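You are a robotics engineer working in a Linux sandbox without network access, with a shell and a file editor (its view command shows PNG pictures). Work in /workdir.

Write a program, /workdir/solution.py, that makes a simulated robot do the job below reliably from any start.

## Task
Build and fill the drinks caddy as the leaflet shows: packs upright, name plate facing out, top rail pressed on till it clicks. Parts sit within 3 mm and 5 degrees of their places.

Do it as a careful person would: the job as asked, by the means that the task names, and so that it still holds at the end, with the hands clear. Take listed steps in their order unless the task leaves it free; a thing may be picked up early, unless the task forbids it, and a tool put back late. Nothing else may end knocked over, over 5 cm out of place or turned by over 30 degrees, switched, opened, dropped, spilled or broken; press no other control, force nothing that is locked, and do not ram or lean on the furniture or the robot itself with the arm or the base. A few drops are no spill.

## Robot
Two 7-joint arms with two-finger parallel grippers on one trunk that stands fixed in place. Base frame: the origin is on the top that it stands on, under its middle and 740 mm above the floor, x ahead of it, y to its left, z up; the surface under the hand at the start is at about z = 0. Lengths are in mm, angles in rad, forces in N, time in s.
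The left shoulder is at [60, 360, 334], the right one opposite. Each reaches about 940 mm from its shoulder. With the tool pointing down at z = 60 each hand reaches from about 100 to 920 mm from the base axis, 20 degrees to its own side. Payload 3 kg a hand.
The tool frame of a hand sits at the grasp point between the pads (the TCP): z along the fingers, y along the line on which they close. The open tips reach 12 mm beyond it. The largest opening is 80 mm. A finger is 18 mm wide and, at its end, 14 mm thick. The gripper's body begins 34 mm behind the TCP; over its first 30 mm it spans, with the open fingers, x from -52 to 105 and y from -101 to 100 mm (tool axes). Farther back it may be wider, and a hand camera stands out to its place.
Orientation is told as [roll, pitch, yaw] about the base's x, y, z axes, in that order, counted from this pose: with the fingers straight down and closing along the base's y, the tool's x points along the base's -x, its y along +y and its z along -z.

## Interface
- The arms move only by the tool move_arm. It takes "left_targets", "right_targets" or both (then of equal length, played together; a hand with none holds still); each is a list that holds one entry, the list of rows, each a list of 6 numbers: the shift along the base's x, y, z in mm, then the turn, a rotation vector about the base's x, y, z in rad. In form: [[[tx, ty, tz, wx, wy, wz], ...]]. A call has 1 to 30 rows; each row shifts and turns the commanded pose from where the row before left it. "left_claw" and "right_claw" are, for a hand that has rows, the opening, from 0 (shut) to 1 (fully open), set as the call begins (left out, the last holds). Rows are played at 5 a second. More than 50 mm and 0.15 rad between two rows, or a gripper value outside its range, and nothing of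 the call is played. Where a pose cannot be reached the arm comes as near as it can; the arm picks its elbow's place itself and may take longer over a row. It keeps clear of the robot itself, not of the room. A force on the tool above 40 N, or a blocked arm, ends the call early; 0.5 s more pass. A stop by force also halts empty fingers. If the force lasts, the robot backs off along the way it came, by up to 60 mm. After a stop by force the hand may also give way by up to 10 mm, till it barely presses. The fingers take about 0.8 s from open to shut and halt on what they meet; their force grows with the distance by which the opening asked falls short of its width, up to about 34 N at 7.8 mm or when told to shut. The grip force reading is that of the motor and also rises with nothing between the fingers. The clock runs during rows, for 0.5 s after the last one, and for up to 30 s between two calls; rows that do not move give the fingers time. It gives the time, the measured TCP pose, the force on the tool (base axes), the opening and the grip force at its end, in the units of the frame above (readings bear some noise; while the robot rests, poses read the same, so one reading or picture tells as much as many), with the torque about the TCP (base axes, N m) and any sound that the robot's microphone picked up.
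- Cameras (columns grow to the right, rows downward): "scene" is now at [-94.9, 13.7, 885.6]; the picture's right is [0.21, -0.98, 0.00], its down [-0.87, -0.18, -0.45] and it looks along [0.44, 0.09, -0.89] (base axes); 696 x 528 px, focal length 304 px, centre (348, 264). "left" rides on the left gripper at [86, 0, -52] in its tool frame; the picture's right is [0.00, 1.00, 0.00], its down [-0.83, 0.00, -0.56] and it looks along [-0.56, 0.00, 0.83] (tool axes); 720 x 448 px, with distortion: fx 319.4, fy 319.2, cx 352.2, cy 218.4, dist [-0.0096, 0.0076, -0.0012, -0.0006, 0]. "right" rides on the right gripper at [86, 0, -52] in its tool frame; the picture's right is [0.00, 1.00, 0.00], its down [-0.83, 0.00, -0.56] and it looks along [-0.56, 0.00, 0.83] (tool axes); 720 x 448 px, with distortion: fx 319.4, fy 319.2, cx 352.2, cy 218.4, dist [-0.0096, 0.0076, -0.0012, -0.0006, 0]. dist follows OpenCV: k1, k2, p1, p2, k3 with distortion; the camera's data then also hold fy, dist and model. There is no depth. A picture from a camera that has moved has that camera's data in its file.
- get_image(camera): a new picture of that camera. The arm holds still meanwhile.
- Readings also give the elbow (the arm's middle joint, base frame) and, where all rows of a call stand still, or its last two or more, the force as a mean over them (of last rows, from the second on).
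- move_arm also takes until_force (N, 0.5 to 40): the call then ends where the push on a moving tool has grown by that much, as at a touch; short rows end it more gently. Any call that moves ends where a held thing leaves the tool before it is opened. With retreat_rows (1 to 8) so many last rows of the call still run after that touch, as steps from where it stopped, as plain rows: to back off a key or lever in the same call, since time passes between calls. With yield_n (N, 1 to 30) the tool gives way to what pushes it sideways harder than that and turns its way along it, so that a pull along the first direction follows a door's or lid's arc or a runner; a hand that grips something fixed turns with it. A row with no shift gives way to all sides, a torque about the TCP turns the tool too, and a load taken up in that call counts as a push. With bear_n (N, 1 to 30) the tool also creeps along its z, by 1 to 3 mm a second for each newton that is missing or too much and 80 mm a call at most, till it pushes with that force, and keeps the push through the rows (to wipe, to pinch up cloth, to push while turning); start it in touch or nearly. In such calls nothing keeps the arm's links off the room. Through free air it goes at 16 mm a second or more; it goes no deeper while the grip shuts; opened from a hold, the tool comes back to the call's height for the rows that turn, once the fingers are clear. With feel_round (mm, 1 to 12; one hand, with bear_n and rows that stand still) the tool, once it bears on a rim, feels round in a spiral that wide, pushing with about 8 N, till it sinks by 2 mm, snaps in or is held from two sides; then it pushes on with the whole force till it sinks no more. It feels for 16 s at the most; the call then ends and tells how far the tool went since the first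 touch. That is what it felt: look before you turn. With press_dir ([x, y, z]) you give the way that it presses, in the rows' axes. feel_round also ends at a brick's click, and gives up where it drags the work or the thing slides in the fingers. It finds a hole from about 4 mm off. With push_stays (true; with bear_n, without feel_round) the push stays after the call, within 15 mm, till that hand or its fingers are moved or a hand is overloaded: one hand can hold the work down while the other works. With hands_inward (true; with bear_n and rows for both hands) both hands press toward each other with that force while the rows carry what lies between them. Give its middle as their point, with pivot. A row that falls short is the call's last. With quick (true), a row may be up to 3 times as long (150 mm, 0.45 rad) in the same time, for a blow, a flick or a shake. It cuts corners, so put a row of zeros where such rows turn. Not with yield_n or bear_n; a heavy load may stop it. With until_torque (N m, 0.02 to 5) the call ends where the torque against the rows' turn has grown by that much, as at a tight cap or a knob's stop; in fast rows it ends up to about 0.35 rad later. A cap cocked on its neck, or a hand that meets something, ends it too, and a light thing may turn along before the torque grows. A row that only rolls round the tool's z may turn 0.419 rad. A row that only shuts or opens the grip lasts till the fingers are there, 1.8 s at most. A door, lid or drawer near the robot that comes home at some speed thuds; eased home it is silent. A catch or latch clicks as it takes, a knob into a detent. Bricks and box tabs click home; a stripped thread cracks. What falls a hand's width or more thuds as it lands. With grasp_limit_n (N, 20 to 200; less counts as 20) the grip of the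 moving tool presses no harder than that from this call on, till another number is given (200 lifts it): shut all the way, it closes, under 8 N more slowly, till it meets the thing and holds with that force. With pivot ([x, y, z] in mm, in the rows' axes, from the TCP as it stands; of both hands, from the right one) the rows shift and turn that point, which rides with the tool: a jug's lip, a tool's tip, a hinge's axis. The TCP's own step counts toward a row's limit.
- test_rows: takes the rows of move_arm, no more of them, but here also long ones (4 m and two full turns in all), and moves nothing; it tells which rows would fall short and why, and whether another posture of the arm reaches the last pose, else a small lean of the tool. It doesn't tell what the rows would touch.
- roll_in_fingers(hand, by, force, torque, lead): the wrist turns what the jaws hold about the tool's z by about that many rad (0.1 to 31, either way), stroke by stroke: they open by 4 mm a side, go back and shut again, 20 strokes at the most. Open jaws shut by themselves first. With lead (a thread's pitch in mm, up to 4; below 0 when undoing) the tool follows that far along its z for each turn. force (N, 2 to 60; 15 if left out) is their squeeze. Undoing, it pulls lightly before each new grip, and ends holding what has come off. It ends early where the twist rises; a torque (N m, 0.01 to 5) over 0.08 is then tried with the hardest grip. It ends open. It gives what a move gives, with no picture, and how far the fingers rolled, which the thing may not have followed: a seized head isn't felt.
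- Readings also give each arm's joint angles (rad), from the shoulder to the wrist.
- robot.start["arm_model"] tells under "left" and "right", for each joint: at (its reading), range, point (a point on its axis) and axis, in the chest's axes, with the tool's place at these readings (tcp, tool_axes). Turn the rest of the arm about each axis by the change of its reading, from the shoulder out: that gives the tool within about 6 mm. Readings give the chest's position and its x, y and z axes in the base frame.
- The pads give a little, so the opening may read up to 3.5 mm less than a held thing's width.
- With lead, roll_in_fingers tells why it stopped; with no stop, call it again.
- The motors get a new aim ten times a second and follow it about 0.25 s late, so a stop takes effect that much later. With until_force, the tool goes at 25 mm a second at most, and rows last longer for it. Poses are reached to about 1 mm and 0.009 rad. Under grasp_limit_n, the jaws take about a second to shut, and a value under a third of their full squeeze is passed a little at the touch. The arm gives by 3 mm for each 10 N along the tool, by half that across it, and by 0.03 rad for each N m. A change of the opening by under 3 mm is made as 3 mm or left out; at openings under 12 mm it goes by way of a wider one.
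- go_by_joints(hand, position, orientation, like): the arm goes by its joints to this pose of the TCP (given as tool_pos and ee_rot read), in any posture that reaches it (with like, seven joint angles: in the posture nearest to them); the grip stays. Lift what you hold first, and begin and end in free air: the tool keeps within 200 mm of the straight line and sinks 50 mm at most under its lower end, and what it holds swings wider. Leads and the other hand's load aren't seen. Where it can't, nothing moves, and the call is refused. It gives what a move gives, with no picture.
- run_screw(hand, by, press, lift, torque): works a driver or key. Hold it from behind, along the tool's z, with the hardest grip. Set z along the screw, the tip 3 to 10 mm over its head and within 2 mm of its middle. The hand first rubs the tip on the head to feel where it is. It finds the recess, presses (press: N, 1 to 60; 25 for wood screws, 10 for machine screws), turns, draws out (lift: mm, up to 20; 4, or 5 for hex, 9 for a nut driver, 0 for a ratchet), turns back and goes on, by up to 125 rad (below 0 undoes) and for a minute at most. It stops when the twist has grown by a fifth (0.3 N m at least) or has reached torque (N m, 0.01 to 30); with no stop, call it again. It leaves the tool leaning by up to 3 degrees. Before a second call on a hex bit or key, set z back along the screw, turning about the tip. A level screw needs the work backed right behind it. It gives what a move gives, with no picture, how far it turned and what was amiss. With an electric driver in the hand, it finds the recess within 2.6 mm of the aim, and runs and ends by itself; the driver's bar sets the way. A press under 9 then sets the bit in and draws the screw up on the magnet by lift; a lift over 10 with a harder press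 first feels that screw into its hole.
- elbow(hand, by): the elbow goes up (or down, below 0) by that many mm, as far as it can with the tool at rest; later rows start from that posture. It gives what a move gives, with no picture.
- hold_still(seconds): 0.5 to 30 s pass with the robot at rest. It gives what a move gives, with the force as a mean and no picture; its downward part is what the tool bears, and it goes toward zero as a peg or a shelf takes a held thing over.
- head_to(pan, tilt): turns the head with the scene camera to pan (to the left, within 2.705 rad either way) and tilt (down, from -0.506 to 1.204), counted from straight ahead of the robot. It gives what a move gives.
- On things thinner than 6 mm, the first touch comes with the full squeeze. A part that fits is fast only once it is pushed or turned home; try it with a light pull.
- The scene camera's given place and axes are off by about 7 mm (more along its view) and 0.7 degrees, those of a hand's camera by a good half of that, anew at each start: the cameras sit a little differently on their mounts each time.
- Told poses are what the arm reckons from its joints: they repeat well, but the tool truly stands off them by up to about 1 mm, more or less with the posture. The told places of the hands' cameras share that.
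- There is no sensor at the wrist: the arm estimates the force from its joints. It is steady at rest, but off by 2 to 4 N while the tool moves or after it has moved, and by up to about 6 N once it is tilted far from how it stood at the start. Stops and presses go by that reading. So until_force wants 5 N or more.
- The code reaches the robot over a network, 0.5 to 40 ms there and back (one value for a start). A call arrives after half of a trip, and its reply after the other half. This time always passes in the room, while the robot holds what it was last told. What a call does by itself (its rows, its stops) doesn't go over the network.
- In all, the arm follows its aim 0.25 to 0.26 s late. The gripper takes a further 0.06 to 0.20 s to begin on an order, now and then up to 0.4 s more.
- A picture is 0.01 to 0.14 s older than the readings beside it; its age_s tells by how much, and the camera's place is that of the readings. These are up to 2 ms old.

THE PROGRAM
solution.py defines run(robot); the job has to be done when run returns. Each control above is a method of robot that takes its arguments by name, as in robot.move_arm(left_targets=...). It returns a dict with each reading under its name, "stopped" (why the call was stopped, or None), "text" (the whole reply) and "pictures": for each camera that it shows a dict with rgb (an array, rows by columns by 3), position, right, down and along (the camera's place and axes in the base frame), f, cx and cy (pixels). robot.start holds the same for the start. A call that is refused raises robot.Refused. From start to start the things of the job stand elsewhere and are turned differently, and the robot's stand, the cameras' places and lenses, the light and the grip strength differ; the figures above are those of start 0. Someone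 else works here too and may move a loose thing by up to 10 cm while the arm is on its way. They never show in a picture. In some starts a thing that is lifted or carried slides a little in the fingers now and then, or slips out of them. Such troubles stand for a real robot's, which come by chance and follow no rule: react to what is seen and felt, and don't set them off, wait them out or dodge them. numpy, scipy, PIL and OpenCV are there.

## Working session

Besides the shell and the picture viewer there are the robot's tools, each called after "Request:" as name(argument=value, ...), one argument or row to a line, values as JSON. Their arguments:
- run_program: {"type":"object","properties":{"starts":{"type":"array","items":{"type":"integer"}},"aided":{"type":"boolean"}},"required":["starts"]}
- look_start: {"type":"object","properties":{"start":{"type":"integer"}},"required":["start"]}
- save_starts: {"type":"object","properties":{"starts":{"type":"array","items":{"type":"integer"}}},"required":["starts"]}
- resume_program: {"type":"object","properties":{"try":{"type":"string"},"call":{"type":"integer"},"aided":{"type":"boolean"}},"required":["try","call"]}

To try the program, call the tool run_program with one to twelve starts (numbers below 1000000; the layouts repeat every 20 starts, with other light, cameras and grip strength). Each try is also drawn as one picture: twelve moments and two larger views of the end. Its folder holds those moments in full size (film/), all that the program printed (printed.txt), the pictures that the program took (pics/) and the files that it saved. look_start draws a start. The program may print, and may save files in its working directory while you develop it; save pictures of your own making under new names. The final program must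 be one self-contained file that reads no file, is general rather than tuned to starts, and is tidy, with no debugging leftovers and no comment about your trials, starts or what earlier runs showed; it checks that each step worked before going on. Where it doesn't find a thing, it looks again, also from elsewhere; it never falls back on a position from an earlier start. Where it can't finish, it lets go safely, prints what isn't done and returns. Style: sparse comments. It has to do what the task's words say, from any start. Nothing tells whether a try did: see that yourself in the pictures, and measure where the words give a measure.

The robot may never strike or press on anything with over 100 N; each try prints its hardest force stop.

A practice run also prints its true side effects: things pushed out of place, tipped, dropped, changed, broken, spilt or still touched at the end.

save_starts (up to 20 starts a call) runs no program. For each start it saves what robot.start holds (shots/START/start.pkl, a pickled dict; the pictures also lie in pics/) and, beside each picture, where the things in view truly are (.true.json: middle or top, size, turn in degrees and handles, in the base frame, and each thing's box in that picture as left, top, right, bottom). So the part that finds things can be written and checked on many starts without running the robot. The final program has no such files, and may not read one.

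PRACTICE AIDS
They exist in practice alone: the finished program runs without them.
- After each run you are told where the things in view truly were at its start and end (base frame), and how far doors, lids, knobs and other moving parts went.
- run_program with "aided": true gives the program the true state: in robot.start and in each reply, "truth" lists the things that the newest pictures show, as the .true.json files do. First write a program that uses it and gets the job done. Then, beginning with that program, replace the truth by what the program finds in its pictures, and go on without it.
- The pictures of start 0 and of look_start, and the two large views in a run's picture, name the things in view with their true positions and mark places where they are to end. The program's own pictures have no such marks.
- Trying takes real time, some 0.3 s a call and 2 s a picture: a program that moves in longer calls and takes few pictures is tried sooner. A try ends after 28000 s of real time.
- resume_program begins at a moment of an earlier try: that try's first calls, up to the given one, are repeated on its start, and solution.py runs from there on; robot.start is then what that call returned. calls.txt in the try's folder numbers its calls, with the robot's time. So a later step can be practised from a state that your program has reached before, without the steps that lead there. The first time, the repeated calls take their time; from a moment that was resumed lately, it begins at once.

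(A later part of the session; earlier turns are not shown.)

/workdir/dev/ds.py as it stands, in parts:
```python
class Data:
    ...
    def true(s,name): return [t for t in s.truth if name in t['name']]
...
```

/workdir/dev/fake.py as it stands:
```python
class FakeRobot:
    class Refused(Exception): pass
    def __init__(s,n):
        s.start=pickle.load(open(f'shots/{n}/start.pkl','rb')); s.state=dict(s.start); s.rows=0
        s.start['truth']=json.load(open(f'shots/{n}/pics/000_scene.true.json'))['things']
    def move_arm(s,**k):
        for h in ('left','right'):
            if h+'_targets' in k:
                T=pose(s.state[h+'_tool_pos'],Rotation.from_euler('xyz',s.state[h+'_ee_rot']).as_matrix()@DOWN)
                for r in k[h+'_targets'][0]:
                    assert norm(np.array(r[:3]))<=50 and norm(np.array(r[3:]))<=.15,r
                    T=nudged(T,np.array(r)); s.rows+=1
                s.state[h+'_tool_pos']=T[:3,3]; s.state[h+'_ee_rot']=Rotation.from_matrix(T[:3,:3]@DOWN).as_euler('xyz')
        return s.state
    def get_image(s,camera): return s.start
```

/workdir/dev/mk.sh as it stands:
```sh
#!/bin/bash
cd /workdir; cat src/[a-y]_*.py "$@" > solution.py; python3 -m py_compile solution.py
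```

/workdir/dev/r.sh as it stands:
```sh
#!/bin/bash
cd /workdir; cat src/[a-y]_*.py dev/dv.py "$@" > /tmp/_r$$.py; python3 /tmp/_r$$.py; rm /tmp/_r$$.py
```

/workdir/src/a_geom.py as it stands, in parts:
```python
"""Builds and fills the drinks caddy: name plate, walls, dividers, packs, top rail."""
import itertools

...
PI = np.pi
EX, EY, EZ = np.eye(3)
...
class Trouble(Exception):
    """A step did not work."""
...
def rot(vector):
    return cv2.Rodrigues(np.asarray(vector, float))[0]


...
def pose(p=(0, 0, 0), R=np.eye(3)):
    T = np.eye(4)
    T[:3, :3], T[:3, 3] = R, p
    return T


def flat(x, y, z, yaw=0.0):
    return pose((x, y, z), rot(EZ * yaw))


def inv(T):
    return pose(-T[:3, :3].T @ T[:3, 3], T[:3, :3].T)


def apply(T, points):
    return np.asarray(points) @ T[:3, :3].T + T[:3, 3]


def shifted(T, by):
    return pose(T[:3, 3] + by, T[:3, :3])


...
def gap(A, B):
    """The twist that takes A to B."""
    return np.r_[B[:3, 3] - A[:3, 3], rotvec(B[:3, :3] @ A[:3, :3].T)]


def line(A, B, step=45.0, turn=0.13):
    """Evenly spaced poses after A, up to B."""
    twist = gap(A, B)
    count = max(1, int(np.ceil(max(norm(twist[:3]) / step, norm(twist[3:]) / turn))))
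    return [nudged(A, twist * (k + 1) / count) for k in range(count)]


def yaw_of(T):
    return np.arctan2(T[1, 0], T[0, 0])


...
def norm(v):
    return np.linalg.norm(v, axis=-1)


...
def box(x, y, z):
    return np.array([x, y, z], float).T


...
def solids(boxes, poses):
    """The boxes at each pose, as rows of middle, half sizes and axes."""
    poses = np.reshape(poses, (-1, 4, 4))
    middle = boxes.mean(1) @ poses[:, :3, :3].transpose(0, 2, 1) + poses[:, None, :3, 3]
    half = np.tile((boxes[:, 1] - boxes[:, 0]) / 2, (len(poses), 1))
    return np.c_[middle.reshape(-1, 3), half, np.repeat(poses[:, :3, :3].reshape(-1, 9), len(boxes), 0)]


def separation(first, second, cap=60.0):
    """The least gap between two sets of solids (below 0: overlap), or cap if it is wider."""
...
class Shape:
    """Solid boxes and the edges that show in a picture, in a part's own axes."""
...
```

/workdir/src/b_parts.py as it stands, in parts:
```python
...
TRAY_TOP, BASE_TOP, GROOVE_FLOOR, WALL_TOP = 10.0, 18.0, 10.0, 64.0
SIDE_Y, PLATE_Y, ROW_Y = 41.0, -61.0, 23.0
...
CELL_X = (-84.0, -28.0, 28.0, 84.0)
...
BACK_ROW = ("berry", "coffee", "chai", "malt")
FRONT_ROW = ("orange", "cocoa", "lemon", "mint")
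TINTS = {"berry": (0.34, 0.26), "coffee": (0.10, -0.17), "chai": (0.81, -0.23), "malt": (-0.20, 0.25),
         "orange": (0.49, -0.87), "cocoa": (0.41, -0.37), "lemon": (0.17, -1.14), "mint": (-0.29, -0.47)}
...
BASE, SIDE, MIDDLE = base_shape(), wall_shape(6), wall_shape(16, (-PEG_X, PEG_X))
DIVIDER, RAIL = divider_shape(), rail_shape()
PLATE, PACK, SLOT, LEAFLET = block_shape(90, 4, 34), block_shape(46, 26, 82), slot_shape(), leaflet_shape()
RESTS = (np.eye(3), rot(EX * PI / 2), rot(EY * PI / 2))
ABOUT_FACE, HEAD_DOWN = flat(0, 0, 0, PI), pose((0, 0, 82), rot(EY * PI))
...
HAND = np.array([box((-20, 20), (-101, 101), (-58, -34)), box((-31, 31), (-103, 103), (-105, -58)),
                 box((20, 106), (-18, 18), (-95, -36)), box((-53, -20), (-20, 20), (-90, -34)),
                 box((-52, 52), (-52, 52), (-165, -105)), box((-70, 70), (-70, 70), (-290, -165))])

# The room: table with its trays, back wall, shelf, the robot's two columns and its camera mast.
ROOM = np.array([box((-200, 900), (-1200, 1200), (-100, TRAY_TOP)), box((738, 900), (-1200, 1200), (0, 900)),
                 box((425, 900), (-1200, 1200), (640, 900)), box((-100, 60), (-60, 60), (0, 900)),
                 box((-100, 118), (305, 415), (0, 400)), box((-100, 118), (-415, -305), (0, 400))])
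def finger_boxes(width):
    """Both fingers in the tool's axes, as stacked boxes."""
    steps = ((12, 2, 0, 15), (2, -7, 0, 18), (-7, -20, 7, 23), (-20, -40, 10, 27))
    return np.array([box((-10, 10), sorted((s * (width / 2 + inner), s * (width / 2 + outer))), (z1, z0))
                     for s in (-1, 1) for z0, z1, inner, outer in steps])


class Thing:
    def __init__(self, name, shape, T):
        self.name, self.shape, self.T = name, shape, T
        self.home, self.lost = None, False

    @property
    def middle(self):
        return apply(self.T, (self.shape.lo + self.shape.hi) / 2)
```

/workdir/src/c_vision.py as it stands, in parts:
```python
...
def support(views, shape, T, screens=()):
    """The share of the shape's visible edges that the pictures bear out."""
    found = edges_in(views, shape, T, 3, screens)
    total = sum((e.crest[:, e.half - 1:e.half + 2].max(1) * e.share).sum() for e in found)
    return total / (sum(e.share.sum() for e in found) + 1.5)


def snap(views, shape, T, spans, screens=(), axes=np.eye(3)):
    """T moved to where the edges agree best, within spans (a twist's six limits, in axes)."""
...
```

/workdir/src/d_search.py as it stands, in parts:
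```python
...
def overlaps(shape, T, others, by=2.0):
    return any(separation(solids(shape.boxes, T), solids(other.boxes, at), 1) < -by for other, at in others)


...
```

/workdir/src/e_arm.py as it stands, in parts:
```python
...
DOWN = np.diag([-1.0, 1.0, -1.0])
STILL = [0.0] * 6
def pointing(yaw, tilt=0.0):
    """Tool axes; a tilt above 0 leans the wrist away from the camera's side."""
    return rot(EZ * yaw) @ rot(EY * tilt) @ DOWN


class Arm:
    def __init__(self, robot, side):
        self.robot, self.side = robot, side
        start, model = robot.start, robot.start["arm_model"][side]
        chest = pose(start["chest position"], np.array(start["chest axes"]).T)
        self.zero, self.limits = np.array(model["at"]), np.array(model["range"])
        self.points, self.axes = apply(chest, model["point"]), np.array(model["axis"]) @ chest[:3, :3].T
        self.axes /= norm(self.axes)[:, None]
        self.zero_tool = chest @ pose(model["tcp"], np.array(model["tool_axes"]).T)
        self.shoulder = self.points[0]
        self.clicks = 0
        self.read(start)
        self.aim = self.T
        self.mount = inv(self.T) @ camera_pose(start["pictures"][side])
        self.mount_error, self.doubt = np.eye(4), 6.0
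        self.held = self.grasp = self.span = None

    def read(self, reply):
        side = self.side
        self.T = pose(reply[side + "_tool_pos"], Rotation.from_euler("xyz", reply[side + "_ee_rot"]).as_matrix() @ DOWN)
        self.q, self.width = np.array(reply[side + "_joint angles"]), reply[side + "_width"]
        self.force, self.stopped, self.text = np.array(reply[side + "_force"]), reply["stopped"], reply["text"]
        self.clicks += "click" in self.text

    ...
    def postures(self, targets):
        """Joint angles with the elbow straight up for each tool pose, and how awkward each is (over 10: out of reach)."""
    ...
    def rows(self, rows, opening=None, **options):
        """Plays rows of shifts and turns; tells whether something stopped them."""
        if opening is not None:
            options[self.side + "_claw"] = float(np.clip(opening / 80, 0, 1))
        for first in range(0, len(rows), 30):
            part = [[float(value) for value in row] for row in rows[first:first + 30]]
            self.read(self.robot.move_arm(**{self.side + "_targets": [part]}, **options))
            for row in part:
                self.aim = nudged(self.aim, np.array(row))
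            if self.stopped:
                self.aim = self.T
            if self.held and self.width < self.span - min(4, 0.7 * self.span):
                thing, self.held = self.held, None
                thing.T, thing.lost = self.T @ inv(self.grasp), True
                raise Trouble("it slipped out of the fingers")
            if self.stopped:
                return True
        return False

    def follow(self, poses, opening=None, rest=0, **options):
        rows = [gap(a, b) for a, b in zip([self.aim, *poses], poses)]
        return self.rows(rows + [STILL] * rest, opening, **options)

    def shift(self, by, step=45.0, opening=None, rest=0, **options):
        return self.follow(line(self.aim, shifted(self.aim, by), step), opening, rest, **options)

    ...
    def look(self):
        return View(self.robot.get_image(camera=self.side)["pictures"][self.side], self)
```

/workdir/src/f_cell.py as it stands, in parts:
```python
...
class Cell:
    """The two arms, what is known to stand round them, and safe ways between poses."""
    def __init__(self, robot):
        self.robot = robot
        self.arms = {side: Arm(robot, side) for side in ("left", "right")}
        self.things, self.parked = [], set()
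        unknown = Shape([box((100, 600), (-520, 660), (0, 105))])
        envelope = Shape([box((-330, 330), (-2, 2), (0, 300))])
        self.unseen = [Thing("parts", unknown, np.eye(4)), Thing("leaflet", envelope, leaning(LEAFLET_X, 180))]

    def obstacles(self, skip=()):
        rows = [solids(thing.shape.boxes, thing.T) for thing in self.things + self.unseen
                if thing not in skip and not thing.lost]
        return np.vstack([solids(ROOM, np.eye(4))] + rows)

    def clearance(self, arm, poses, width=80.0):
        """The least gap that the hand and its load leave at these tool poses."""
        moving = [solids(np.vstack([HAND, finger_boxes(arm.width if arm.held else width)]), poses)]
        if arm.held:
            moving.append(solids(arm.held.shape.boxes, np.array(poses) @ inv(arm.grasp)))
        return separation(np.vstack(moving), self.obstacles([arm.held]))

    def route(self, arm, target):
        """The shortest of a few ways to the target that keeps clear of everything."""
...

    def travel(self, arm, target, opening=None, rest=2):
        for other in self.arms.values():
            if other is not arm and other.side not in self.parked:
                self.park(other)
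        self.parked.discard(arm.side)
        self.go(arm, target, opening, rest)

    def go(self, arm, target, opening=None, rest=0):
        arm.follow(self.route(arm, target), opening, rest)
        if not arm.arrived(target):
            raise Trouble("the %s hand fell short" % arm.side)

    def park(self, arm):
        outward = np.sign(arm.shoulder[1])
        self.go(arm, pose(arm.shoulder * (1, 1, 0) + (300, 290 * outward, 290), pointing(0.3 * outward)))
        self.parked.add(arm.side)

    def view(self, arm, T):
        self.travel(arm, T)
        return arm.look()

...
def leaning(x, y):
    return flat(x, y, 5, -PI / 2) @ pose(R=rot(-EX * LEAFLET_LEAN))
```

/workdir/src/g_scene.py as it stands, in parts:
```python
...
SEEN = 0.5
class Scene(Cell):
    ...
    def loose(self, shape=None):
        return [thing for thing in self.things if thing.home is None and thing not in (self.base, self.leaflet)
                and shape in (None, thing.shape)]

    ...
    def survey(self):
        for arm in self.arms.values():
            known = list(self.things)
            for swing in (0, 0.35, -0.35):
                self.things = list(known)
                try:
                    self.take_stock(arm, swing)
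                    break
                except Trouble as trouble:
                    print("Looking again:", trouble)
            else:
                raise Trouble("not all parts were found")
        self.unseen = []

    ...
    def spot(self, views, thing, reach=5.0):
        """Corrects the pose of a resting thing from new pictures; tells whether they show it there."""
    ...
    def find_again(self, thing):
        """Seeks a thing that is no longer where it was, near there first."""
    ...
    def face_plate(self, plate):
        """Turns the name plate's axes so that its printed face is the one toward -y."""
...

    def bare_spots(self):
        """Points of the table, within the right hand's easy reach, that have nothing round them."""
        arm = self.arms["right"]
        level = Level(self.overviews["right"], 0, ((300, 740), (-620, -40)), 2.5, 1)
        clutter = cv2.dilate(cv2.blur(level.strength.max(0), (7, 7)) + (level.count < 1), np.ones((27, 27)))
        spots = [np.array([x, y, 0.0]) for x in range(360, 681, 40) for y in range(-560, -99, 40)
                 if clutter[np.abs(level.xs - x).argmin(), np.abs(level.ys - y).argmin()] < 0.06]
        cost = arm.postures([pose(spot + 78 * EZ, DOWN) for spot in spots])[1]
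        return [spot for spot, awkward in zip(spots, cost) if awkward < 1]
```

View /workdir/v/a.png

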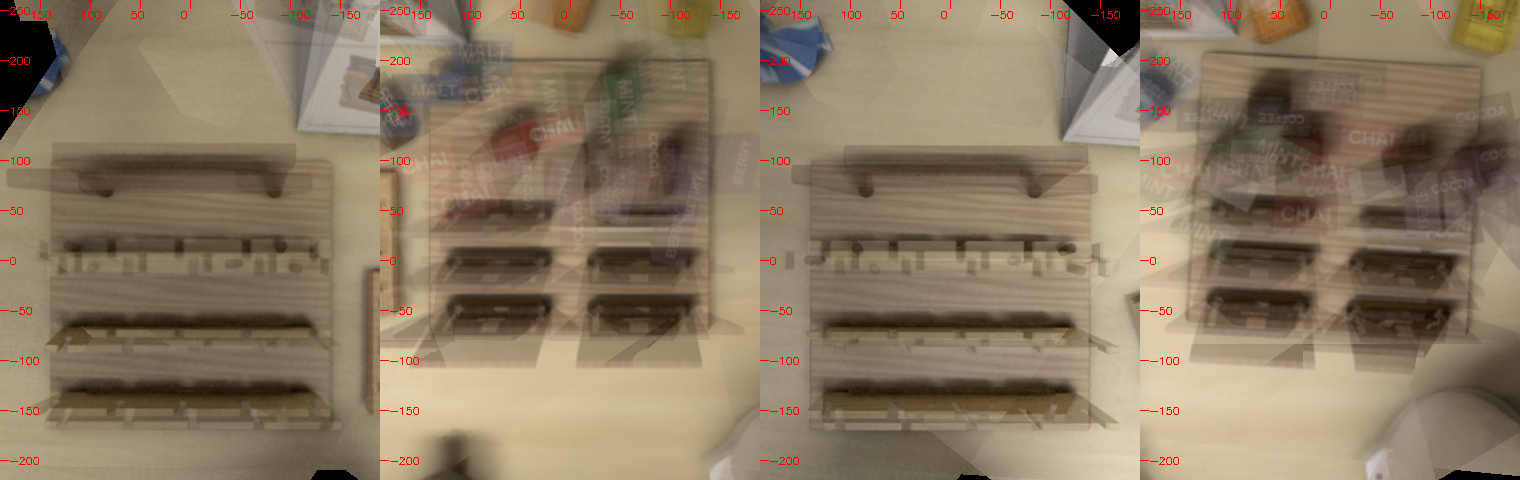

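```bash
cd /workdir && python3 - <<'EOF'
p='src/g_scene.py'; s=open(p).read()
a=s.index('    def bare_spots')
s=s[:a]+'''    def trays(self):
        """The two trays, placed by the parts that stand in their racks."""
        trays = []
        for racked, ahead in ((self.loose(MIDDLE), -35), (self.loose(DIVIDER) + self.loose(PLATE), 60)):
            yaw = np.median([yaw_of(thing.T) % PI for thing in racked]) - PI / 2
            local = np.median([thing.T[:3, 3] @ rot(EZ * yaw) for thing in racked], 0)
            trays.append(Thing("tray", TRAY, flat(0, 0, 0, yaw) @ flat(local[0] + ahead, local[1], 0)))
        return trays

    def bare_spots(self):
        """Points of the table beside the right tray, within easy reach, that have nothing round them."""
        tray = self.outlines[1].T
        spots = [apply(tray, (x, y, 0)) for x in range(30, 340, 50) for y in range(-410, 20, 55)]
        easy = self.arms["right"].postures([pose(spot + 78 * EZ, DOWN) for spot in spots])[1] < 1
        room, obstacles = box((-40, 40), (-40, 40), (3, 90))[None], self.obstacles(floor=False)
        return [spot for spot, ok in zip(spots, easy) if ok and separation(solids(room, pose(spot)), obstacles) > 5]
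'''
s=s.replace("self.unseen = []","self.outlines = self.trays()")
open(p,'w').write(s)
p='src/f_cell.py'; s=open(p).read()
s=s.replace("self.unseen","self.outlines")
s=s.replace('''    def obstacles(self, skip=()):''','''    def obstacles(self, skip=(), floor=True):''').replace("solids(ROOM, np.eye(4))","solids(ROOM if floor else ROOM[1:], np.eye(4))")
s=s.replace('''    def clearance(self, arm, poses, width=80.0):
        """The least gap that the hand and its load leave at these tool poses."""
        moving = [solids(np.vstack([HAND, finger_boxes(arm.width if arm.held else width)]), poses)]''','''    def clearance(self, arm, poses):
        """The least gap that the hand and its load leave at these tool poses."""
        moving = [hand(poses, arm.width), hand(poses, arm.opening)]''')
s=s.replace('''    def travel(self, arm, target, opening=None, rest=2):''','''    def travel(self, arm, target, opening=None):''').replace("self.go(arm, target, opening, rest)","self.go(arm, target, opening, 2)")
s=s.replace('''        arm.follow(self.route(arm, target), opening, rest)
''','''        arm.opening = arm.opening if opening is None else opening
        arm.follow(self.route(arm, target), opening, rest)
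''')
s=s.replace('''        self.travel(arm, T)
        return arm.look()''','''        self.travel(arm, T, None if arm.held else 80)
        return arm.look()''')
open(p,'w').write(s)
p='src/e_arm.py'; s=open(p).read()
s=s.replace('''            options[self.side + "_claw"] = float(np.clip(opening / 80, 0, 1))
''','''            self.opening = min(opening, 80)
            options[self.side + "_claw"] = float(self.opening / 80)
''').replace("        self.aim = self.T\n        self.mount","        self.aim, self.opening = self.T, self.width\n        self.mount")
open(p,'w').write(s)
p='src/b_parts.py'; s=open(p).read()
s=s.replace("# The room: table with its trays,","# The room: table,").replace("(-100, TRAY_TOP))","(-100, 0))").replace("box((738, 900)","box((728, 900)")
s=s.replace("RESTS = (np.eye(3)","TRAY = Shape([box((-141, 141), (-141, 141), (0, TRAY_TOP))])\nRESTS = (np.eye(3)")
s=s.replace('''class Thing:''','''def hand(poses, width):
    return solids(np.vstack([HAND, finger_boxes(width)]), poses)


class Thing:''')
open(p,'w').write(s)
EOF
cat > src/h_handling.py <<'EOF'


# ---------------------------------------------------------------- taking and setting down

# Where along a standing part the pads may go, and how far below its top.
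GRIPS = {PLATE: ((0, -20, 20), (7,)), SIDE: ((-28, 28, -84, 84), (8, 5)), MIDDLE: ((-28, 28, -56, 56, -104, 104), (10,)),
         DIVIDER: ((-ROW_Y, ROW_Y), (8,)), RAIL: ((0, -25, 25), (7.5,)), PACK: ((0,), (8, 3))}
LYING_GRIPS = ((-28, -14, 0, 14, 28), (11, 6, 2))
TILTS = (0, -0.2, 0.2, -0.38, 0.38, -0.6, 0.6, -0.8, 0.8)
OPEN_BY, LET_GO_BY, HOVER = 12.0, 3.0, 40.0

Grip = namedtuple("Grip", "arm grasp width goal")


def upward(T):
    """The axis of a resting thing that points most nearly up, in its own axes."""
    k = np.abs(T[2, :3]).argmax()
    return np.eye(3)[k] * np.sign(T[2, k])


def grasps(thing):
    """Tool poses in the thing's axes that take it from above, each with the width between the pads and a penalty."""
    shape, up = thing.shape, upward(thing.T)
    middle, size = (shape.lo + shape.hi) / 2, shape.hi - shape.lo
    top = middle + up * ((shape.edges[:, :3] - middle) @ up).max()
    offsets, depths = GRIPS[shape] if up[2] else LYING_GRIPS
    for across in np.eye(3)[(up == 0) & (size < 60)]:
        frame = pose(top, np.c_[np.cross(across, up), across, up])
        for x, depth, yaw, tilt in itertools.product(offsets, depths, (0, PI), TILTS):
            penalty = (x / 60) ** 2 + 0.1 * max(8 - depth, 0) + abs(across[0] * up[2])
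            yield frame @ pose((x, 0, -depth), pointing(yaw, tilt)), size @ across, penalty


class Handler(Scene):
    def grips(self, thing, goals, arms):
        """The grips that reach both the thing and one of the goals, the most comfortable first."""
        G, widths, penalties = (np.array(column) for column in zip(*grasps(thing)))
        picks, obstacles = thing.T @ G, self.obstacles(self.loose(PACK))
        free = np.array([separation(hand(T, width + OPEN_BY), obstacles, 8) for T, width in zip(picks, widths)])
        found = []
        for arm in arms:
            def effort(poses):
                raised = poses + np.outer((0, 0, 60, 0), (0, 0, 0, 1))
                return np.maximum(arm.postures(poses)[1], arm.postures(raised)[1]) + 2 * np.arccos(-poses[:, 2, 2].clip(-1, 1)) ** 2

            cost = effort(picks) + penalties + (8 - free) / 5 + 1.5 * (arm.side in self.parked)
            able = [k for k in np.argsort(cost) if cost[k] < 20 and free[k] > 2]
            pairs = [(k, goal) for k in able for goal in goals if (goal @ G[k])[2, 2] < -0.3][:3000]
            if pairs:
                total = cost[[k for k, _ in pairs]] + effort(np.array([goal @ G[k] for k, goal in pairs]))
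                found += [(c, Grip(arm, G[k], widths[k], goal)) for c, (k, goal) in zip(total, pairs) if c < 30]
        return [grip for _, grip in sorted(found, key=lambda item: item[0])]

    def blockers(self, thing, grip, packs, fixed):
        """The loose packs that stand in the way of a grip, or None if something else does."""
        taking, leaving = (hand([T @ grip.grasp, shifted(T @ grip.grasp, EZ * HOVER)], grip.width + by)
                           for T, by in ((thing.T, OPEN_BY), (grip.goal, LET_GO_BY)))
        load = solids(thing.shape.boxes, shifted(grip.goal, EZ * 20))
        if separation(taking, fixed) < 2 or separation(leaving, fixed) < 1:
            return None
        return [pack for pack, solid in packs if separation(np.vstack([taking, leaving, load]), solid) < 3.5]

    def choose(self, thing, goals):
        """The best grip that has the fewest packs in its way, and those packs."""
        others = [pack for pack in self.loose(PACK) if pack is not thing and not pack.lost]
        packs, fixed = [(pack, solids(PACK.boxes, pack.T)) for pack in others], self.obstacles([thing, *others])
        best = None, None
        for grip in self.grips(thing, goals, self.arms.values())[:400]:
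            blocking = self.blockers(thing, grip, packs, fixed)
            if blocking is not None and (best[0] is None or len(blocking) < len(best[1])):
                best = grip, blocking
                if not blocking:
                    break
        return best

    def fetch(self, thing, goals, waiting=()):
        """Takes the thing with a grip that suits one of goals(), after setting aside the packs in the way."""
        for _ in range(10):
            if thing.lost:
                self.find_again(thing)
            grip, blocking = self.choose(thing, goals())
            movable = [pack for pack in blocking or () if pack not in waiting]
            if grip is None or blocking and not movable:
                return None
            if blocking:
                self.set_aside(movable[0], (*waiting, thing))
            elif self.take(thing, grip, goals):
                return grip
        raise Trouble("it could not be taken")

    def take(self, thing, grip, goals):
        arm, before = grip.arm, thing.T
        self.travel(arm, shifted(thing.T @ grip.grasp, EZ * HOVER), grip.width + OPEN_BY)
        thing.lost = not self.spot([arm.look()], thing)
        if thing.lost or norm(gap(before, thing.T)[:2]) > 4:
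            return False
        target = thing.T @ grip.grasp
        if arm.follow([shifted(target, EZ * 20), *line(shifted(target, EZ * 20), target, 5)], until_force=10):
            self.withdraw(arm)
            return False
        arm.rows([STILL], 0)
        if not grip.width - 4.5 < arm.width < grip.width + 2 or arm.width < 0.3:
            arm.rows([STILL], grip.width + OPEN_BY)
            self.withdraw(arm)
            return False
        arm.held, arm.grasp, arm.span, arm.opening = thing, grip.grasp, arm.width, grip.width
        if arm.follow(line(arm.aim, shifted(arm.aim, EZ * 12), 4) + [shifted(arm.aim, EZ * HOVER)]):
            raise Trouble("it is stuck")
        return True

    def withdraw(self, arm, opening=None):
        arm.shift(EZ * HOVER, 20, opening, rest=2)

    def let_go(self, arm, by):
        thing, arm.held = arm.held, None
        thing.T = arm.T @ inv(arm.grasp)
        arm.rows([STILL], arm.opening + by)
        self.withdraw(arm)

    def feel_grasp(self, arm, view):
        """Measures in a picture how the load sits between the fingers."""
        shape, axes = arm.held.shape, view.tool[:3, :3]
        start = view.tool @ inv(arm.grasp)
        for spans in ((4, 1, 3, 0, 0.06, 0), (14, 1, 10, 0, 0.3, 0)):
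            T = snap([view], shape, start, spans, axes=axes)
            T = snap([view], shape, T, (2, 0.6, 1.5, 0, 0.03, 0.006), axes=axes)
            T = fit([view], shape, T, (5, 1.5, 5, 0.003, 0.05, 0.01), axes=axes)
            if support([view], shape, T) > SEEN:
                arm.grasp = inv(T) @ view.tool
                return True
        return False

    def set_aside(self, pack, waiting=()):
        """Moves a pack to a bare spot: upright if it can be turned so, else as it lies."""
        def goals(up):
            R = Rotation.align_vectors([EZ], [up])[0].as_matrix()
            rest = pose(-R @ (0, 0, 41) + EZ * (np.abs(up) @ PACK.hi * (1 if up[2] == 0 else 0.5)), R)
            return [flat(*spot, yaw) @ rest for spot in self.bare_spots() for yaw in np.arange(8) * PI / 4]

        for turned in (lambda: EZ, lambda: EY, lambda: upward(pack.T)):
            grip = self.fetch(pack, lambda: goals(turned()), waiting)
            if grip:
                return self.set_down(grip.arm, grip.goal)
        raise Trouble("the %s pack cannot be gripped" % pack.name)

    def set_down(self, arm, goal):
        thing = arm.held
        self.travel(arm, shifted(goal, EZ * 25) @ arm.grasp)
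        self.feel_grasp(arm, arm.look())
        above, below = (shifted(goal, EZ * z) @ arm.grasp for z in (5, -4))
        arm.follow(line(arm.aim, above, 5, 0.05) + line(above, below, 1.5), until_force=7)
        self.let_go(arm, 20)
        thing.T = pose(thing.T[:3, 3] * (1, 1, 0) + goal[2, 3] * EZ, goal[:3, :3])
        thing.lost = not self.spot([arm.look()], thing, 7)
EOF
cat > src/i_job.py <<'EOF'


# ---------------------------------------------------------------- the job

# How far above its place a part is when the pictures for aiming are taken.
AIMING_HEIGHTS = {PLATE: (70, 17), SIDE: (70, 17), MIDDLE: (70, 17), DIVIDER: (70,), PACK: (92,), RAIL: (48,)}


def either_way(x, y, z, yaw=0.0):
    return [flat(x, y, z, yaw), flat(x, y, z, yaw + PI)]


def entry(shape, grasp):
    """A part's way into its place, as poses in that place's axes, and the point of it that goes in first."""
    if shape not in (PLATE, SIDE, MIDDLE):
        heights = {DIVIDER: (50, 43, 26, 19, 4, -1.5), PACK: (51, 43, 4, -1.5), RAIL: (18, 10)}[shape]
        return [flat(0, 0, z) for z in heights], np.zeros(3)
    # Tipped a little, one end finds the groove and guides the rest in.
    lead, length = np.sign(grasp[0, 3] + 1e-3), 2 * shape.hi[0]
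    corner, rise, depth = EX * lead * length / 2, min(5.4, 0.04 * length), BASE_TOP - GROOVE_FLOOR
    middle = depth - rise + 1.8
    steps = ((depth + 2.5, -1.5, rise), (middle, -1.5, rise), (middle, 0.8, rise), (0.5, 0.8, rise), (-1.5, 0.4, 0))
    return [pose(corner + (lead * x, 0, z), rot(EY * lead * up / length)) @ pose(-corner) for z, x, up in steps], corner


class Job(Handler):
    def steps(self):
        """The leaflet's steps, each a list of jobs in free order: a name, a shape and the poses on the base that will do."""
        def row(flavours, y):
            return [(name, PACK, either_way(x, y, BASE_TOP)) for name, x in zip(flavours, CELL_X)]

        return [[("name plate", PLATE, [flat(0, PLATE_Y, GROOVE_FLOOR)])],
                [("long side", SIDE, either_way(0, y, GROOVE_FLOOR)) for y in (-SIDE_Y, SIDE_Y)],
                [("middle wall", MIDDLE, either_way(0, 0, GROOVE_FLOOR))],
                [("divider", DIVIDER, either_way(x, 0, BASE_TOP, PI / 2)) for x in (0, -112, 112, -56, 56)],
                row(BACK_ROW, ROW_Y + 0.5), row(FRONT_ROW, -ROW_Y - 0.5),
                [("top rail", RAIL, either_way(0, 0, WALL_TOP))]]

    def goals(self, homes):
        return [self.base.T @ home for home in homes]

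    def easiest(self, tasks):
        """The task, and the part for it, that has the least in its way."""
        best = np.inf, None, None
        for task in tasks:
            for thing in self.loose(task[1]):
                if thing.name == task[0]:
                    grip, blocking = self.choose(thing, self.goals(task[2]))
                    hindrance = len(blocking) if grip else 9
                    if hindrance == 0:
                        return task, thing
                    best = min(best, (hindrance, task, thing), key=lambda item: item[0])
        return best[1:]

    def work(self):
        self.todo = self.steps()
        self.survey()
        while self.todo:
            task, thing = self.easiest(self.todo[0])
            self.install(thing, task[2])
            self.todo[0] = [other for other in self.todo[0] if other is not task]
            self.todo = [step for step in self.todo if step]

    def install(self, thing, homes):
        grip = None
        for attempt in range(6):
            try:
                if not grip or grip.arm.held is not thing:
                    grip = self.get(thing, homes)
                home = min(homes, key=lambda home: norm(gap(self.base.T @ home, grip.goal)[3:]))
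                return self.insert(grip.arm, home, attempt)
            except Trouble as trouble:
                print("%s: %s" % (thing.name, trouble))
        raise Trouble("the %s would not go in" % thing.name)

    def get(self, thing, homes):
        if thing.shape is PLATE:
            if thing.lost:
                self.find_again(thing)
            self.face_plate(thing)
        for _ in range(4):
            grip = self.fetch(thing, lambda: self.goals(homes))
            if grip:
                return grip
            if thing.shape is not PACK:
                break
            self.set_aside(thing)
        raise Trouble("no grip suits it")

    def aim(self, arm, home):
        """Hovers over the place and measures base and load in the same picture."""
        heights = AIMING_HEIGHTS[arm.held.shape]
        for height in heights:
            target = shifted(self.base.T @ home, EZ * height) @ arm.grasp
            if height == heights[0]:
                self.travel(arm, target)
            elif arm.follow(line(arm.aim, target, 5, 0.03), rest=2, until_force=10):
                self.withdraw(arm)
                raise Trouble("something is in its way")
            view = arm.look()
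            if not self.feel_grasp(arm, view):
                print("%s: not clear to see between the fingers" % arm.held.name)
            if not self.spot([view], self.base):
                self.find_again(self.base)
                raise Trouble("the base has been moved")

    def align(self, arm, target, point, tolerance):
        """Brings a point of the load to where the target would put it. Tiny steps are not followed, so each overshoots."""
        for _ in range(2):
            turn = gap(arm.T, target)[5]
            if abs(turn) > tolerance / 70:
                arm.rows([[0, 0, 0, 0, 0, turn + 0.02], STILL, [0, 0, 0, 0, 0, -0.02], STILL])
        for _ in range(5):
            error = (apply(target, point) - apply(arm.T, point)) * (1, 1, 0)
            if norm(error) < tolerance:
                break
            beyond = error * 2.5 / norm(error)
            arm.rows([[*(error + beyond), 0, 0, 0], STILL, [*-beyond, 0, 0, 0], STILL])

    def insert(self, arm, home, attempt):
        thing, shape = arm.held, arm.held.shape
        self.aim(arm, home)
        goal = self.base.T @ home
        way, point = entry(shape, arm.grasp)
        way = [goal @ T @ arm.grasp for T in way]
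        if arm.follow(line(arm.aim, way[0], 5, 0.03), rest=1, until_force=10):
            self.withdraw(arm)
            raise Trouble("something is in its way")
        self.align(arm, way[0], apply(inv(arm.grasp), point), 0.8 if shape is PACK else 0.35)
        way = way[:1] + [T for a, b in zip(way, way[1:]) for T in line(a, b, 5 if norm(gap(a, b)[:3]) > 12 else 1.6)]
        arm.rows([gap(a, b) for a, b in zip(way, way[1:])], until_force=12)
        if shape is RAIL:
            self.press(arm, goal)
        high = (arm.T @ inv(arm.grasp))[2, 3] - goal[2, 3]
        if high > 2.5:
            arm.shift(EZ * (AIMING_HEIGHTS[shape][0] - high), 10)
            raise Trouble("it stopped %.0f mm above its place" % high)
        self.let_go(arm, LET_GO_BY if shape is PACK else 6)
        self.check(arm, thing, home)

    def press(self, arm, goal):
        high = (arm.T @ inv(arm.grasp))[2, 3] - goal[2, 3]
        arm.shift(-EZ * (high + 10), 1.2, until_force=35)

    def check(self, arm, thing, home):
        view = arm.look()
        thing.T = self.base.T @ home
        self.spot([view], self.base, 3)
        screens, goal = self.screens(thing), self.base.T @ home
        T = fit([view], thing.shape, snap([view], thing.shape, goal, (2.5, 2.5, 3, 0, 0, 0), screens),
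                (2, 2, 3, 0.01, 0.01, 0.02), screens)
        if support([view], thing.shape, T, screens) < SEEN or norm(gap(T, goal)[:3]) > 3:
            thing.T = T
            thing.lost = support([view], thing.shape, T, screens) < SEEN
            raise Trouble("it does not sit in its place")
        thing.home, thing.T = home, goal

    def finish(self):
        for arm in self.arms.values():
            if arm.side not in self.parked:
                self.park(arm)


def run(robot):
    job = Job(robot)
    try:
        job.work()
    except Trouble as trouble:
        print("Not finished:", trouble)
    job.finish()
EOF
sed -i 's/^import itertools$/import itertools\nfrom collections import namedtuple/' src/a_geom.py && dev/mk.sh && echo ok
```

```text
ok
```

```bash
cd /workdir && cat > dev/dry.py <<'EOF'
class Dry(Job):
    def survey(s):
        n=s.n; T=json.load(open(f'shots/{n}/pics/000_scene.true.json'))['things']
        sh={'caddy':BASE,'long':SIDE,'thick':MIDDLE,'dark':DIVIDER,'name':PLATE}; nm={'long':'long side','thick':'middle wall','dark':'divider','name':'name plate'}
        for t in T:
            k=t['name'].split()[0]; c=t['centre']; yaw=np.radians(t['yaw'])
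            if k=='caddy': s.base.T=flat(c[0],c[1],0,yaw); s.things.append(s.base)
            elif k in sh: s.things.append(Thing(nm[k],sh[k],flat(c[0],c[1],10,yaw+PI/2*(k=='dark'))))
            elif k in TINTS:
                if t['tilt']<10: R=rot(EZ*yaw)
                elif c[2]==23 and t['tilt']==90: R=rot(EZ*(yaw+PI/2*s.alt))@rot(EY*PI/2*s.flip)
                else: R=rot(EZ*yaw)@rot(EX*np.radians(t['tilt'])*(s.flip if t['tilt']>85 else 1))
                s.things.append(Thing(k,PACK,pose(c-R@(0,0,41),R)))
        m=s.loose(MIDDLE)[0]; s.things.append(Thing('top rail',RAIL,m.T@flat(0,70*np.sign(m.T[0,1]),0)))
        dy=-100*(n in (2,5,6,18)); s.leaflet.T=leaning(492,180+dy); s.things.append(s.leaflet); s.outlines=s.trays()
        for k,spots in (('chai',[(380,-89),(420,-100),(460,-20),(410,50),(520,-420)]),('malt',[(446,-17),(420,40),(500,-380),(450,-400)])):
            if k not in [t.name for t in s.things]:
                for x,y in spots:
                    U=flat(x,y+dy,10,-PI/2)
                    if not overlaps(PACK,U,s.screens(),-1+1e-3): break
                s.things.append(Thing(k,PACK,U))
    def spot(s,*a): return True
    def feel_grasp(s,*a): return True
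    def face_plate(s,*a): pass
    def press(s,arm,goal): arm.shift(-EZ*10)
    def check(s,arm,thing,home): thing.home,thing.T=home,s.base.T@home
    def take(s,thing,grip,goals):
        s.robot.w=grip.width; r=Job.take(s,thing,grip,goals)
        a,b=thing.T@grip.grasp,grip.goal@grip.grasp
        s.log.append('%s%s%s'%(thing.name[:3],'' if grip.arm.side=='right' else '/L','' if max(np.arccos(-a[2,2]*.99999),np.arccos(-b[2,2]*.99999))<.1 else '(%.1f,%.1f)'%(np.arccos(-a[2,2]*.99999),np.arccos(-b[2,2]*.99999)))+('x%d'%grip.grasp[0,3] if abs(grip.grasp[0,3])>30 else '')+('>' if grip.goal[2,3]<1 or grip.goal[2,2]<.9 else '')+'%d'%max(grip.arm.postures([a,b])[1]))
        return r
class FR(FakeRobot):
    def move_arm(s,**k):
        for h in ('left','right'):
            if h+'_claw' in k: s.state[h+'_width']=k[h+'_claw']*80 or s.w-1
        return FakeRobot.move_arm(s,**k)
Arm.look=lambda s:None
for n in eval(os.environ.get('N','range(20)')):
    t0=time.time(); r=FR(n); j=Dry(r); j.n=n; j.log=[]; j.alt=0; j.flip=int(os.environ.get('F',1))
    try: j.work(); j.finish()
    except Trouble as e: print('FAIL',e)
    print(n,'rows',r.rows,'%.0fs'%(time.time()-t0),' '.join(j.log),flush=True)
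EOF
(N="range(0,20,2)" timeout 560 dev/r.sh dev/fake.py dev/dry.py > /tmp/d0 2>&1 & N="range(1,20,2)" timeout 560 dev/r.sh dev/fake.py dev/dry.py > /tmp/d1 2>&1; wait); cat /tmp/d0 /tmp/d1
```

```text
long side: the right hand has no clear way
long side: the right hand has no clear way
long side: the right hand has no clear way
long side: the right hand has no clear way
long side: the right hand has no clear way
long side: the right hand has no clear way
FAIL the long side would not go in
0 rows 103 4s nam/L(0.4,0.4)1
2 rows 1527 9s ber/L(0.2,0.2)>0 nam/L(0.2,0.2)0 lon(0.2,0.2)0 lon(0.2,0.2)0 midx560 div/L(0.2,0.2)0 div/L(0.2,0.2)0 div/L(0.2,0.2)1 min(0.2,0.2)>0 div(0.2,0.2)2 div(0.2,0.2)1 ber0 cof(0.2,0.2)0 cha(0.4,0.4)0 mal0 ora(0.2,0.2)0 coc(0.2,0.2)1 lem(0.2,0.2)0 min(0.2,0.2)0 top(0.4,0.4)0
4 rows 1754 12s coc/L>0 cof/L(0.2,0.2)>0 nam(0.4,0.4)0 lon(0.2,0.2)x840 lon(0.2,0.2)x842 mid/L(0.2,0.2)x-1040 div(0.2,0.2)0 div/L(0.2,0.2)0 div/L(0.2,0.2)1 min(0.2,0.2)>0 div(0.2,0.2)0 div(0.2,0.2)0 ber(0.4,0.4)0 cof0 cha(0.2,0.2)0 mal0 ora0 coc0 lem(0.2,0.2)0 min(0.2,0.2)0 top/L(0.2,0.2)0
name plate: the left hand has no clear way
name plate: the left hand has no clear way
name plate: the left hand has no clear way
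name plate: the left hand has no clear way
name plate: the left hand has no clear way
name plate: the left hand has no clear way
FAIL the name plate would not go in
6 rows 67 17s ber/L(0.2,0.2)>1
8 rows 1886 16s coc/L(0.2,0.2)>0 nam(0.4,0.4)0 lon(0.2,0.2)x840 lon(0.4,0.4)x840 mid(0.4,0.4)x1040 div(0.2,0.2)0 div/L(0.2,0.2)0 div2 div/L(0.2,0.2)3 min/L(0.4,0.4)>0 div(0.2,0.2)0 ber(0.4,0.4)0 cha(0.2,0.2)0 mal0 coc>0 cof(0.4,1.2)>0 cof(0.2,0.2)0 ora(0.2,0.2)0 coc0 lem(0.2,0.2)0 min(0.2,0.2)0 top/L(0.4,0.4)1
10 rows 1610 10s coc/L>0 nam(0.4,0.4)0 lon(0.2,0.2)x840 lon(0.2,0.2)x840 mid(0.2,0.2)x1040 div(0.2,0.2)0 div/L(0.2,0.2)0 div/L(0.2,0.2)2 cha/L(0.2,0.2)>0 div(0.2,0.2)0 div(0.2,0.2)0 ber(0.4,0.4)0 cof(0.2,0.2)0 cha0 mal0 ora(0.2,0.2)0 coc0 lem(0.2,0.2)0 min(0.2,0.2)0 top/L(0.4,0.4)0
orange: the orange pack cannot be gripped
orange: the orange pack cannot be gripped
orange: the orange pack cannot be gripped
orange: the orange pack cannot be gripped
orange: the orange pack cannot be gripped
orange: the orange pack cannot be gripped
FAIL the orange would not go in
12 rows 1516 14s coc/L>0 nam(0.4,0.4)0 lon/L(0.6,0.6)x-840 lon/L(0.4,0.4)x-840 mid/L(0.4,0.4)x-1040 div(0.2,0.2)0 div/L(0.2,0.2)1 div(0.2,0.2)0 div/L(0.2,0.2)3 min/L(0.2,0.2)>0 div(0.2,0.2)0 ber(0.4,0.4)0 cof(0.2,0.2)0 cha(0.2,0.2)0 mal0 coc0 min0
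long side: the right hand has no clear way
long side: the right hand has no clear way
long side: the right hand has no clear way
long side: the right hand has no clear way
long side: the right hand has no clear way
long side: the right hand has no clear way
FAIL the long side would not go in
14 rows 214 5s coc/L>0 nam(0.4,0.4)0 lon(0.2,0.2)x840
Traceback (most recent call last):
  File "/tmp/_r2766.py", line 1499, in <module>
    try: j.work(); j.finish()
         ~~~~~~^^
  File "/tmp/_r2766.py", line 1302, in work
    self.install(thing, task[2])
                        ~~~~^^^
TypeError: 'NoneType' object is not subscriptable
middle wall: the right hand has no clear way
middle wall: the right hand has no clear way
middle wall: the right hand has no clear way
middle wall: the right hand has no clear way
middle wall: the right hand has no clear way
middle wall: the right hand has no clear way
FAIL the middle wall would not go in
1 rows 432 6s ber/L(0.2,0.2)>0 nam/L(0.4,0.4)2 lon/L(0.6,0.6)x-840 lon/L(0.4,0.4)1 mid(0.4,0.4)x1041
long side: the right hand has no clear way
long side: the right hand has no clear way
long side: the right hand has no clear way
long side: the right hand has no clear way
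long side: the right hand has no clear way
long side: the right hand has no clear way
FAIL the long side would not go in
3 rows 172 6s ber/L>0 nam/L(0.4,0.4)1
name plate: no grip suits it
name plate: no grip suits it
name plate: no grip suits it
name plate: no grip suits it
name plate: no grip suits it
name plate: no grip suits it
FAIL the name plate would not go in
5 rows 0 0s 
7 rows 2090 21s coc/L>0 nam(0.2,0.2)3 lon/L(0.6,0.6)x-840 lon/L(0.4,0.4)x-840 mid/L(0.4,0.4)x-1040 div(0.2,0.2)0 div/L(0.2,0.2)0 div/L(0.2,0.2)2 min/L(0.2,0.2)>1 div(0.2,0.2)0 div(0.2,0.2)0 ber(0.6,1.0)0 cha(0.2,0.2)0 mal0 coc>0 cof(0.2,0.2)>0 cof(0.4,1.2)>0 cof(0.2,0.2)0 ora0 coc0 min(0.2,0.2)1 lem(0.4,1.2)>0 lem(0.2,0.2)0 top/L(0.4,0.4)2
divider: the left hand has no clear way
divider: the left hand has no clear way
divider: the left hand has no clear way
divider: the left hand has no clear way
divider: the left hand has no clear way
divider: the left hand has no clear way
FAIL the divider would not go in
9 rows 745 10s coc/L>0 nam(0.4,0.4)0 lon(0.2,0.2)x840 lon(0.2,0.2)x840 mid(0.2,0.2)x1040 div(0.2,0.2)0 div/L(0.2,0.2)0 div/L(0.2,0.2)1 min/L(0.2,0.2)>0
long side: the right hand has no clear way
long side: the right hand has no clear way
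long side: the right hand has no clear way
long side: the right hand has no clear way
long side: the right hand has no clear way
long side: the right hand has no clear way
FAIL the long side would not go in
11 rows 190 5s coc/L>0 nam(0.4,0.4)0 lon(0.2,0.2)x840
malt: the mint pack cannot be gripped
malt: the mint pack cannot be gripped
malt: the mint pack cannot be gripped
malt: the mint pack cannot be gripped
malt: the mint pack cannot be gripped
malt: the mint pack cannot be gripped
FAIL the malt would not go in
13 rows 1193 42s ber/L>0 nam/L(0.4,0.4)0 lon/L(0.6,0.6)x-840 lon/L(0.4,0.4)x-840 mid/L(0.4,0.4)x-1040 div(0.2,0.2)0 div/L(0.2,0.2)0 div/L(0.2,0.2)1 cof/L(0.2,0.2)>0 div(0.2,0.2)0 div(0.2,0.2)3 ber0 cof0 cha(0.2,0.2)0
long side: the right hand has no clear way
long side: the right hand has no clear way
long side: the right hand has no clear way
long side: the right hand has no clear way
long side: the right hand has no clear way
long side: the right hand has no clear way
FAIL the long side would not go in
15 rows 327 6s cof/L>0 nam(0.4,0.4)0 lon(0.2,0.2)x841 lon(0.4,0.4)x841
17 rows 1677 13s coc/L>0 nam(0.4,0.4)0 lon(0.2,0.2)1 lon(0.2,0.2)x840 mid(0.2,0.2)x1040 div(0.2,0.2)0 div/L(0.2,0.2)0 div/L(0.2,0.2)1 cha/L(0.2,0.2)>0 div(0.2,0.2)0 div(0.2,0.2)3 ber(0.4,0.4)0 cof(0.2,0.2)0 cha0 mal0 ora(0.2,0.2)0 coc0 min(0.2,0.2)0 lem(0.6,1.0)>0 lem(0.2,0.2)0 top/L(0.4,0.4)0
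19 rows 1812 21s ber/L>0 nam/L(0.4,0.4)1 lon/L(0.6,0.6)x-840 lon/L(0.6,0.6)x-840 mid/L(0.4,0.4)x-1040 div/L(0.2,0.2)1 div/L(0.2,0.2)0 div/L(0.2,0.2)2 min/L(0.2,0.2)>0 ora/L(0.2,0.2)>0 div/L(0.2,0.2)0 div(0.2,0.2)0 ber0 cof(0.2,0.2)0 cha(0.2,0.2)0 mal0 ora(0.2,0.2)1 coc(0.2,0.2)0 min0 lem(0.6,1.0)>0 lem(0.2,0.2)0 top/L(0.4,0.4)1
```

```bash
cd /workdir && cat > /tmp/dbg.py <<'EOF'
_route=Cell.route
def route(s,arm,target):
    try: return _route(s,arm,target)
    except Trouble:
        q,c=arm.postures([arm.aim,target]); print('ROUTE',arm.side,arm.held and arm.held.name,np.round(arm.aim[:3,3]),np.round(target[:3,3]),np.round(q,2).tolist(),c,s.clearance(arm,[arm.aim]),s.clearance(arm,[target])); raise SystemExit
Cell.route=route
EOF
for n in 0 6 14 1 9; do N="[$n]" dev/r.sh dev/fake.py /tmp/dbg.py dev/dry.py; done
```

```text
ROUTE right None [ 360. -650.  290.] [229. 439.  99.] [[-0.77, -0.34, 0.0, 2.55, 0.0, 0.93, -0.47], [1.35, 1.09, 0.0, 1.02, 0.07, 0.85, -0.31]] [0.    0.928] 59.99999999999983 9.570718547636197
ROUTE left None [ 612. -250.  110.] [360. 650. 290.] [[0.84, 1.09, 0.0, 0.97, -0.01, 0.88, 0.06], [-0.77, -0.34, 0.0, 2.55, -0.0, 0.93, -0.47]] [1.128 0.   ] 14.25250775795454 60.0
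ROUTE right long side [238. 401.  96.] [254. 263. 126.] [[1.33, 0.93, 0.0, 1.31, 0.07, 0.71, -0.29], [1.28, 0.66, 0.0, 1.62, -0.07, 1.05, -3.42]] [0.102 0.994] 17.000000000000096 31.36783118311861
ROUTE right middle wall [369. 400.  94.] [287. 289. 124.] [[1.17, 1.03, 0.0, 1.2, 0.27, 0.59, -0.62], [1.27, 0.92, 0.0, 1.15, -0.12, 1.43, -3.42]] [0.334 1.453] 24.114357122978266 29.99999999999995
ROUTE left None [ 662. -150.  110.] [360. 650. 290.] [[0.72, 0.96, 0.0, 1.2, -0.18, 0.84, 0.83], [-0.77, -0.34, 0.0, 2.55, 0.0, 0.93, -0.47]] [0.315 0.   ] 14.252507757954561 60.0
```

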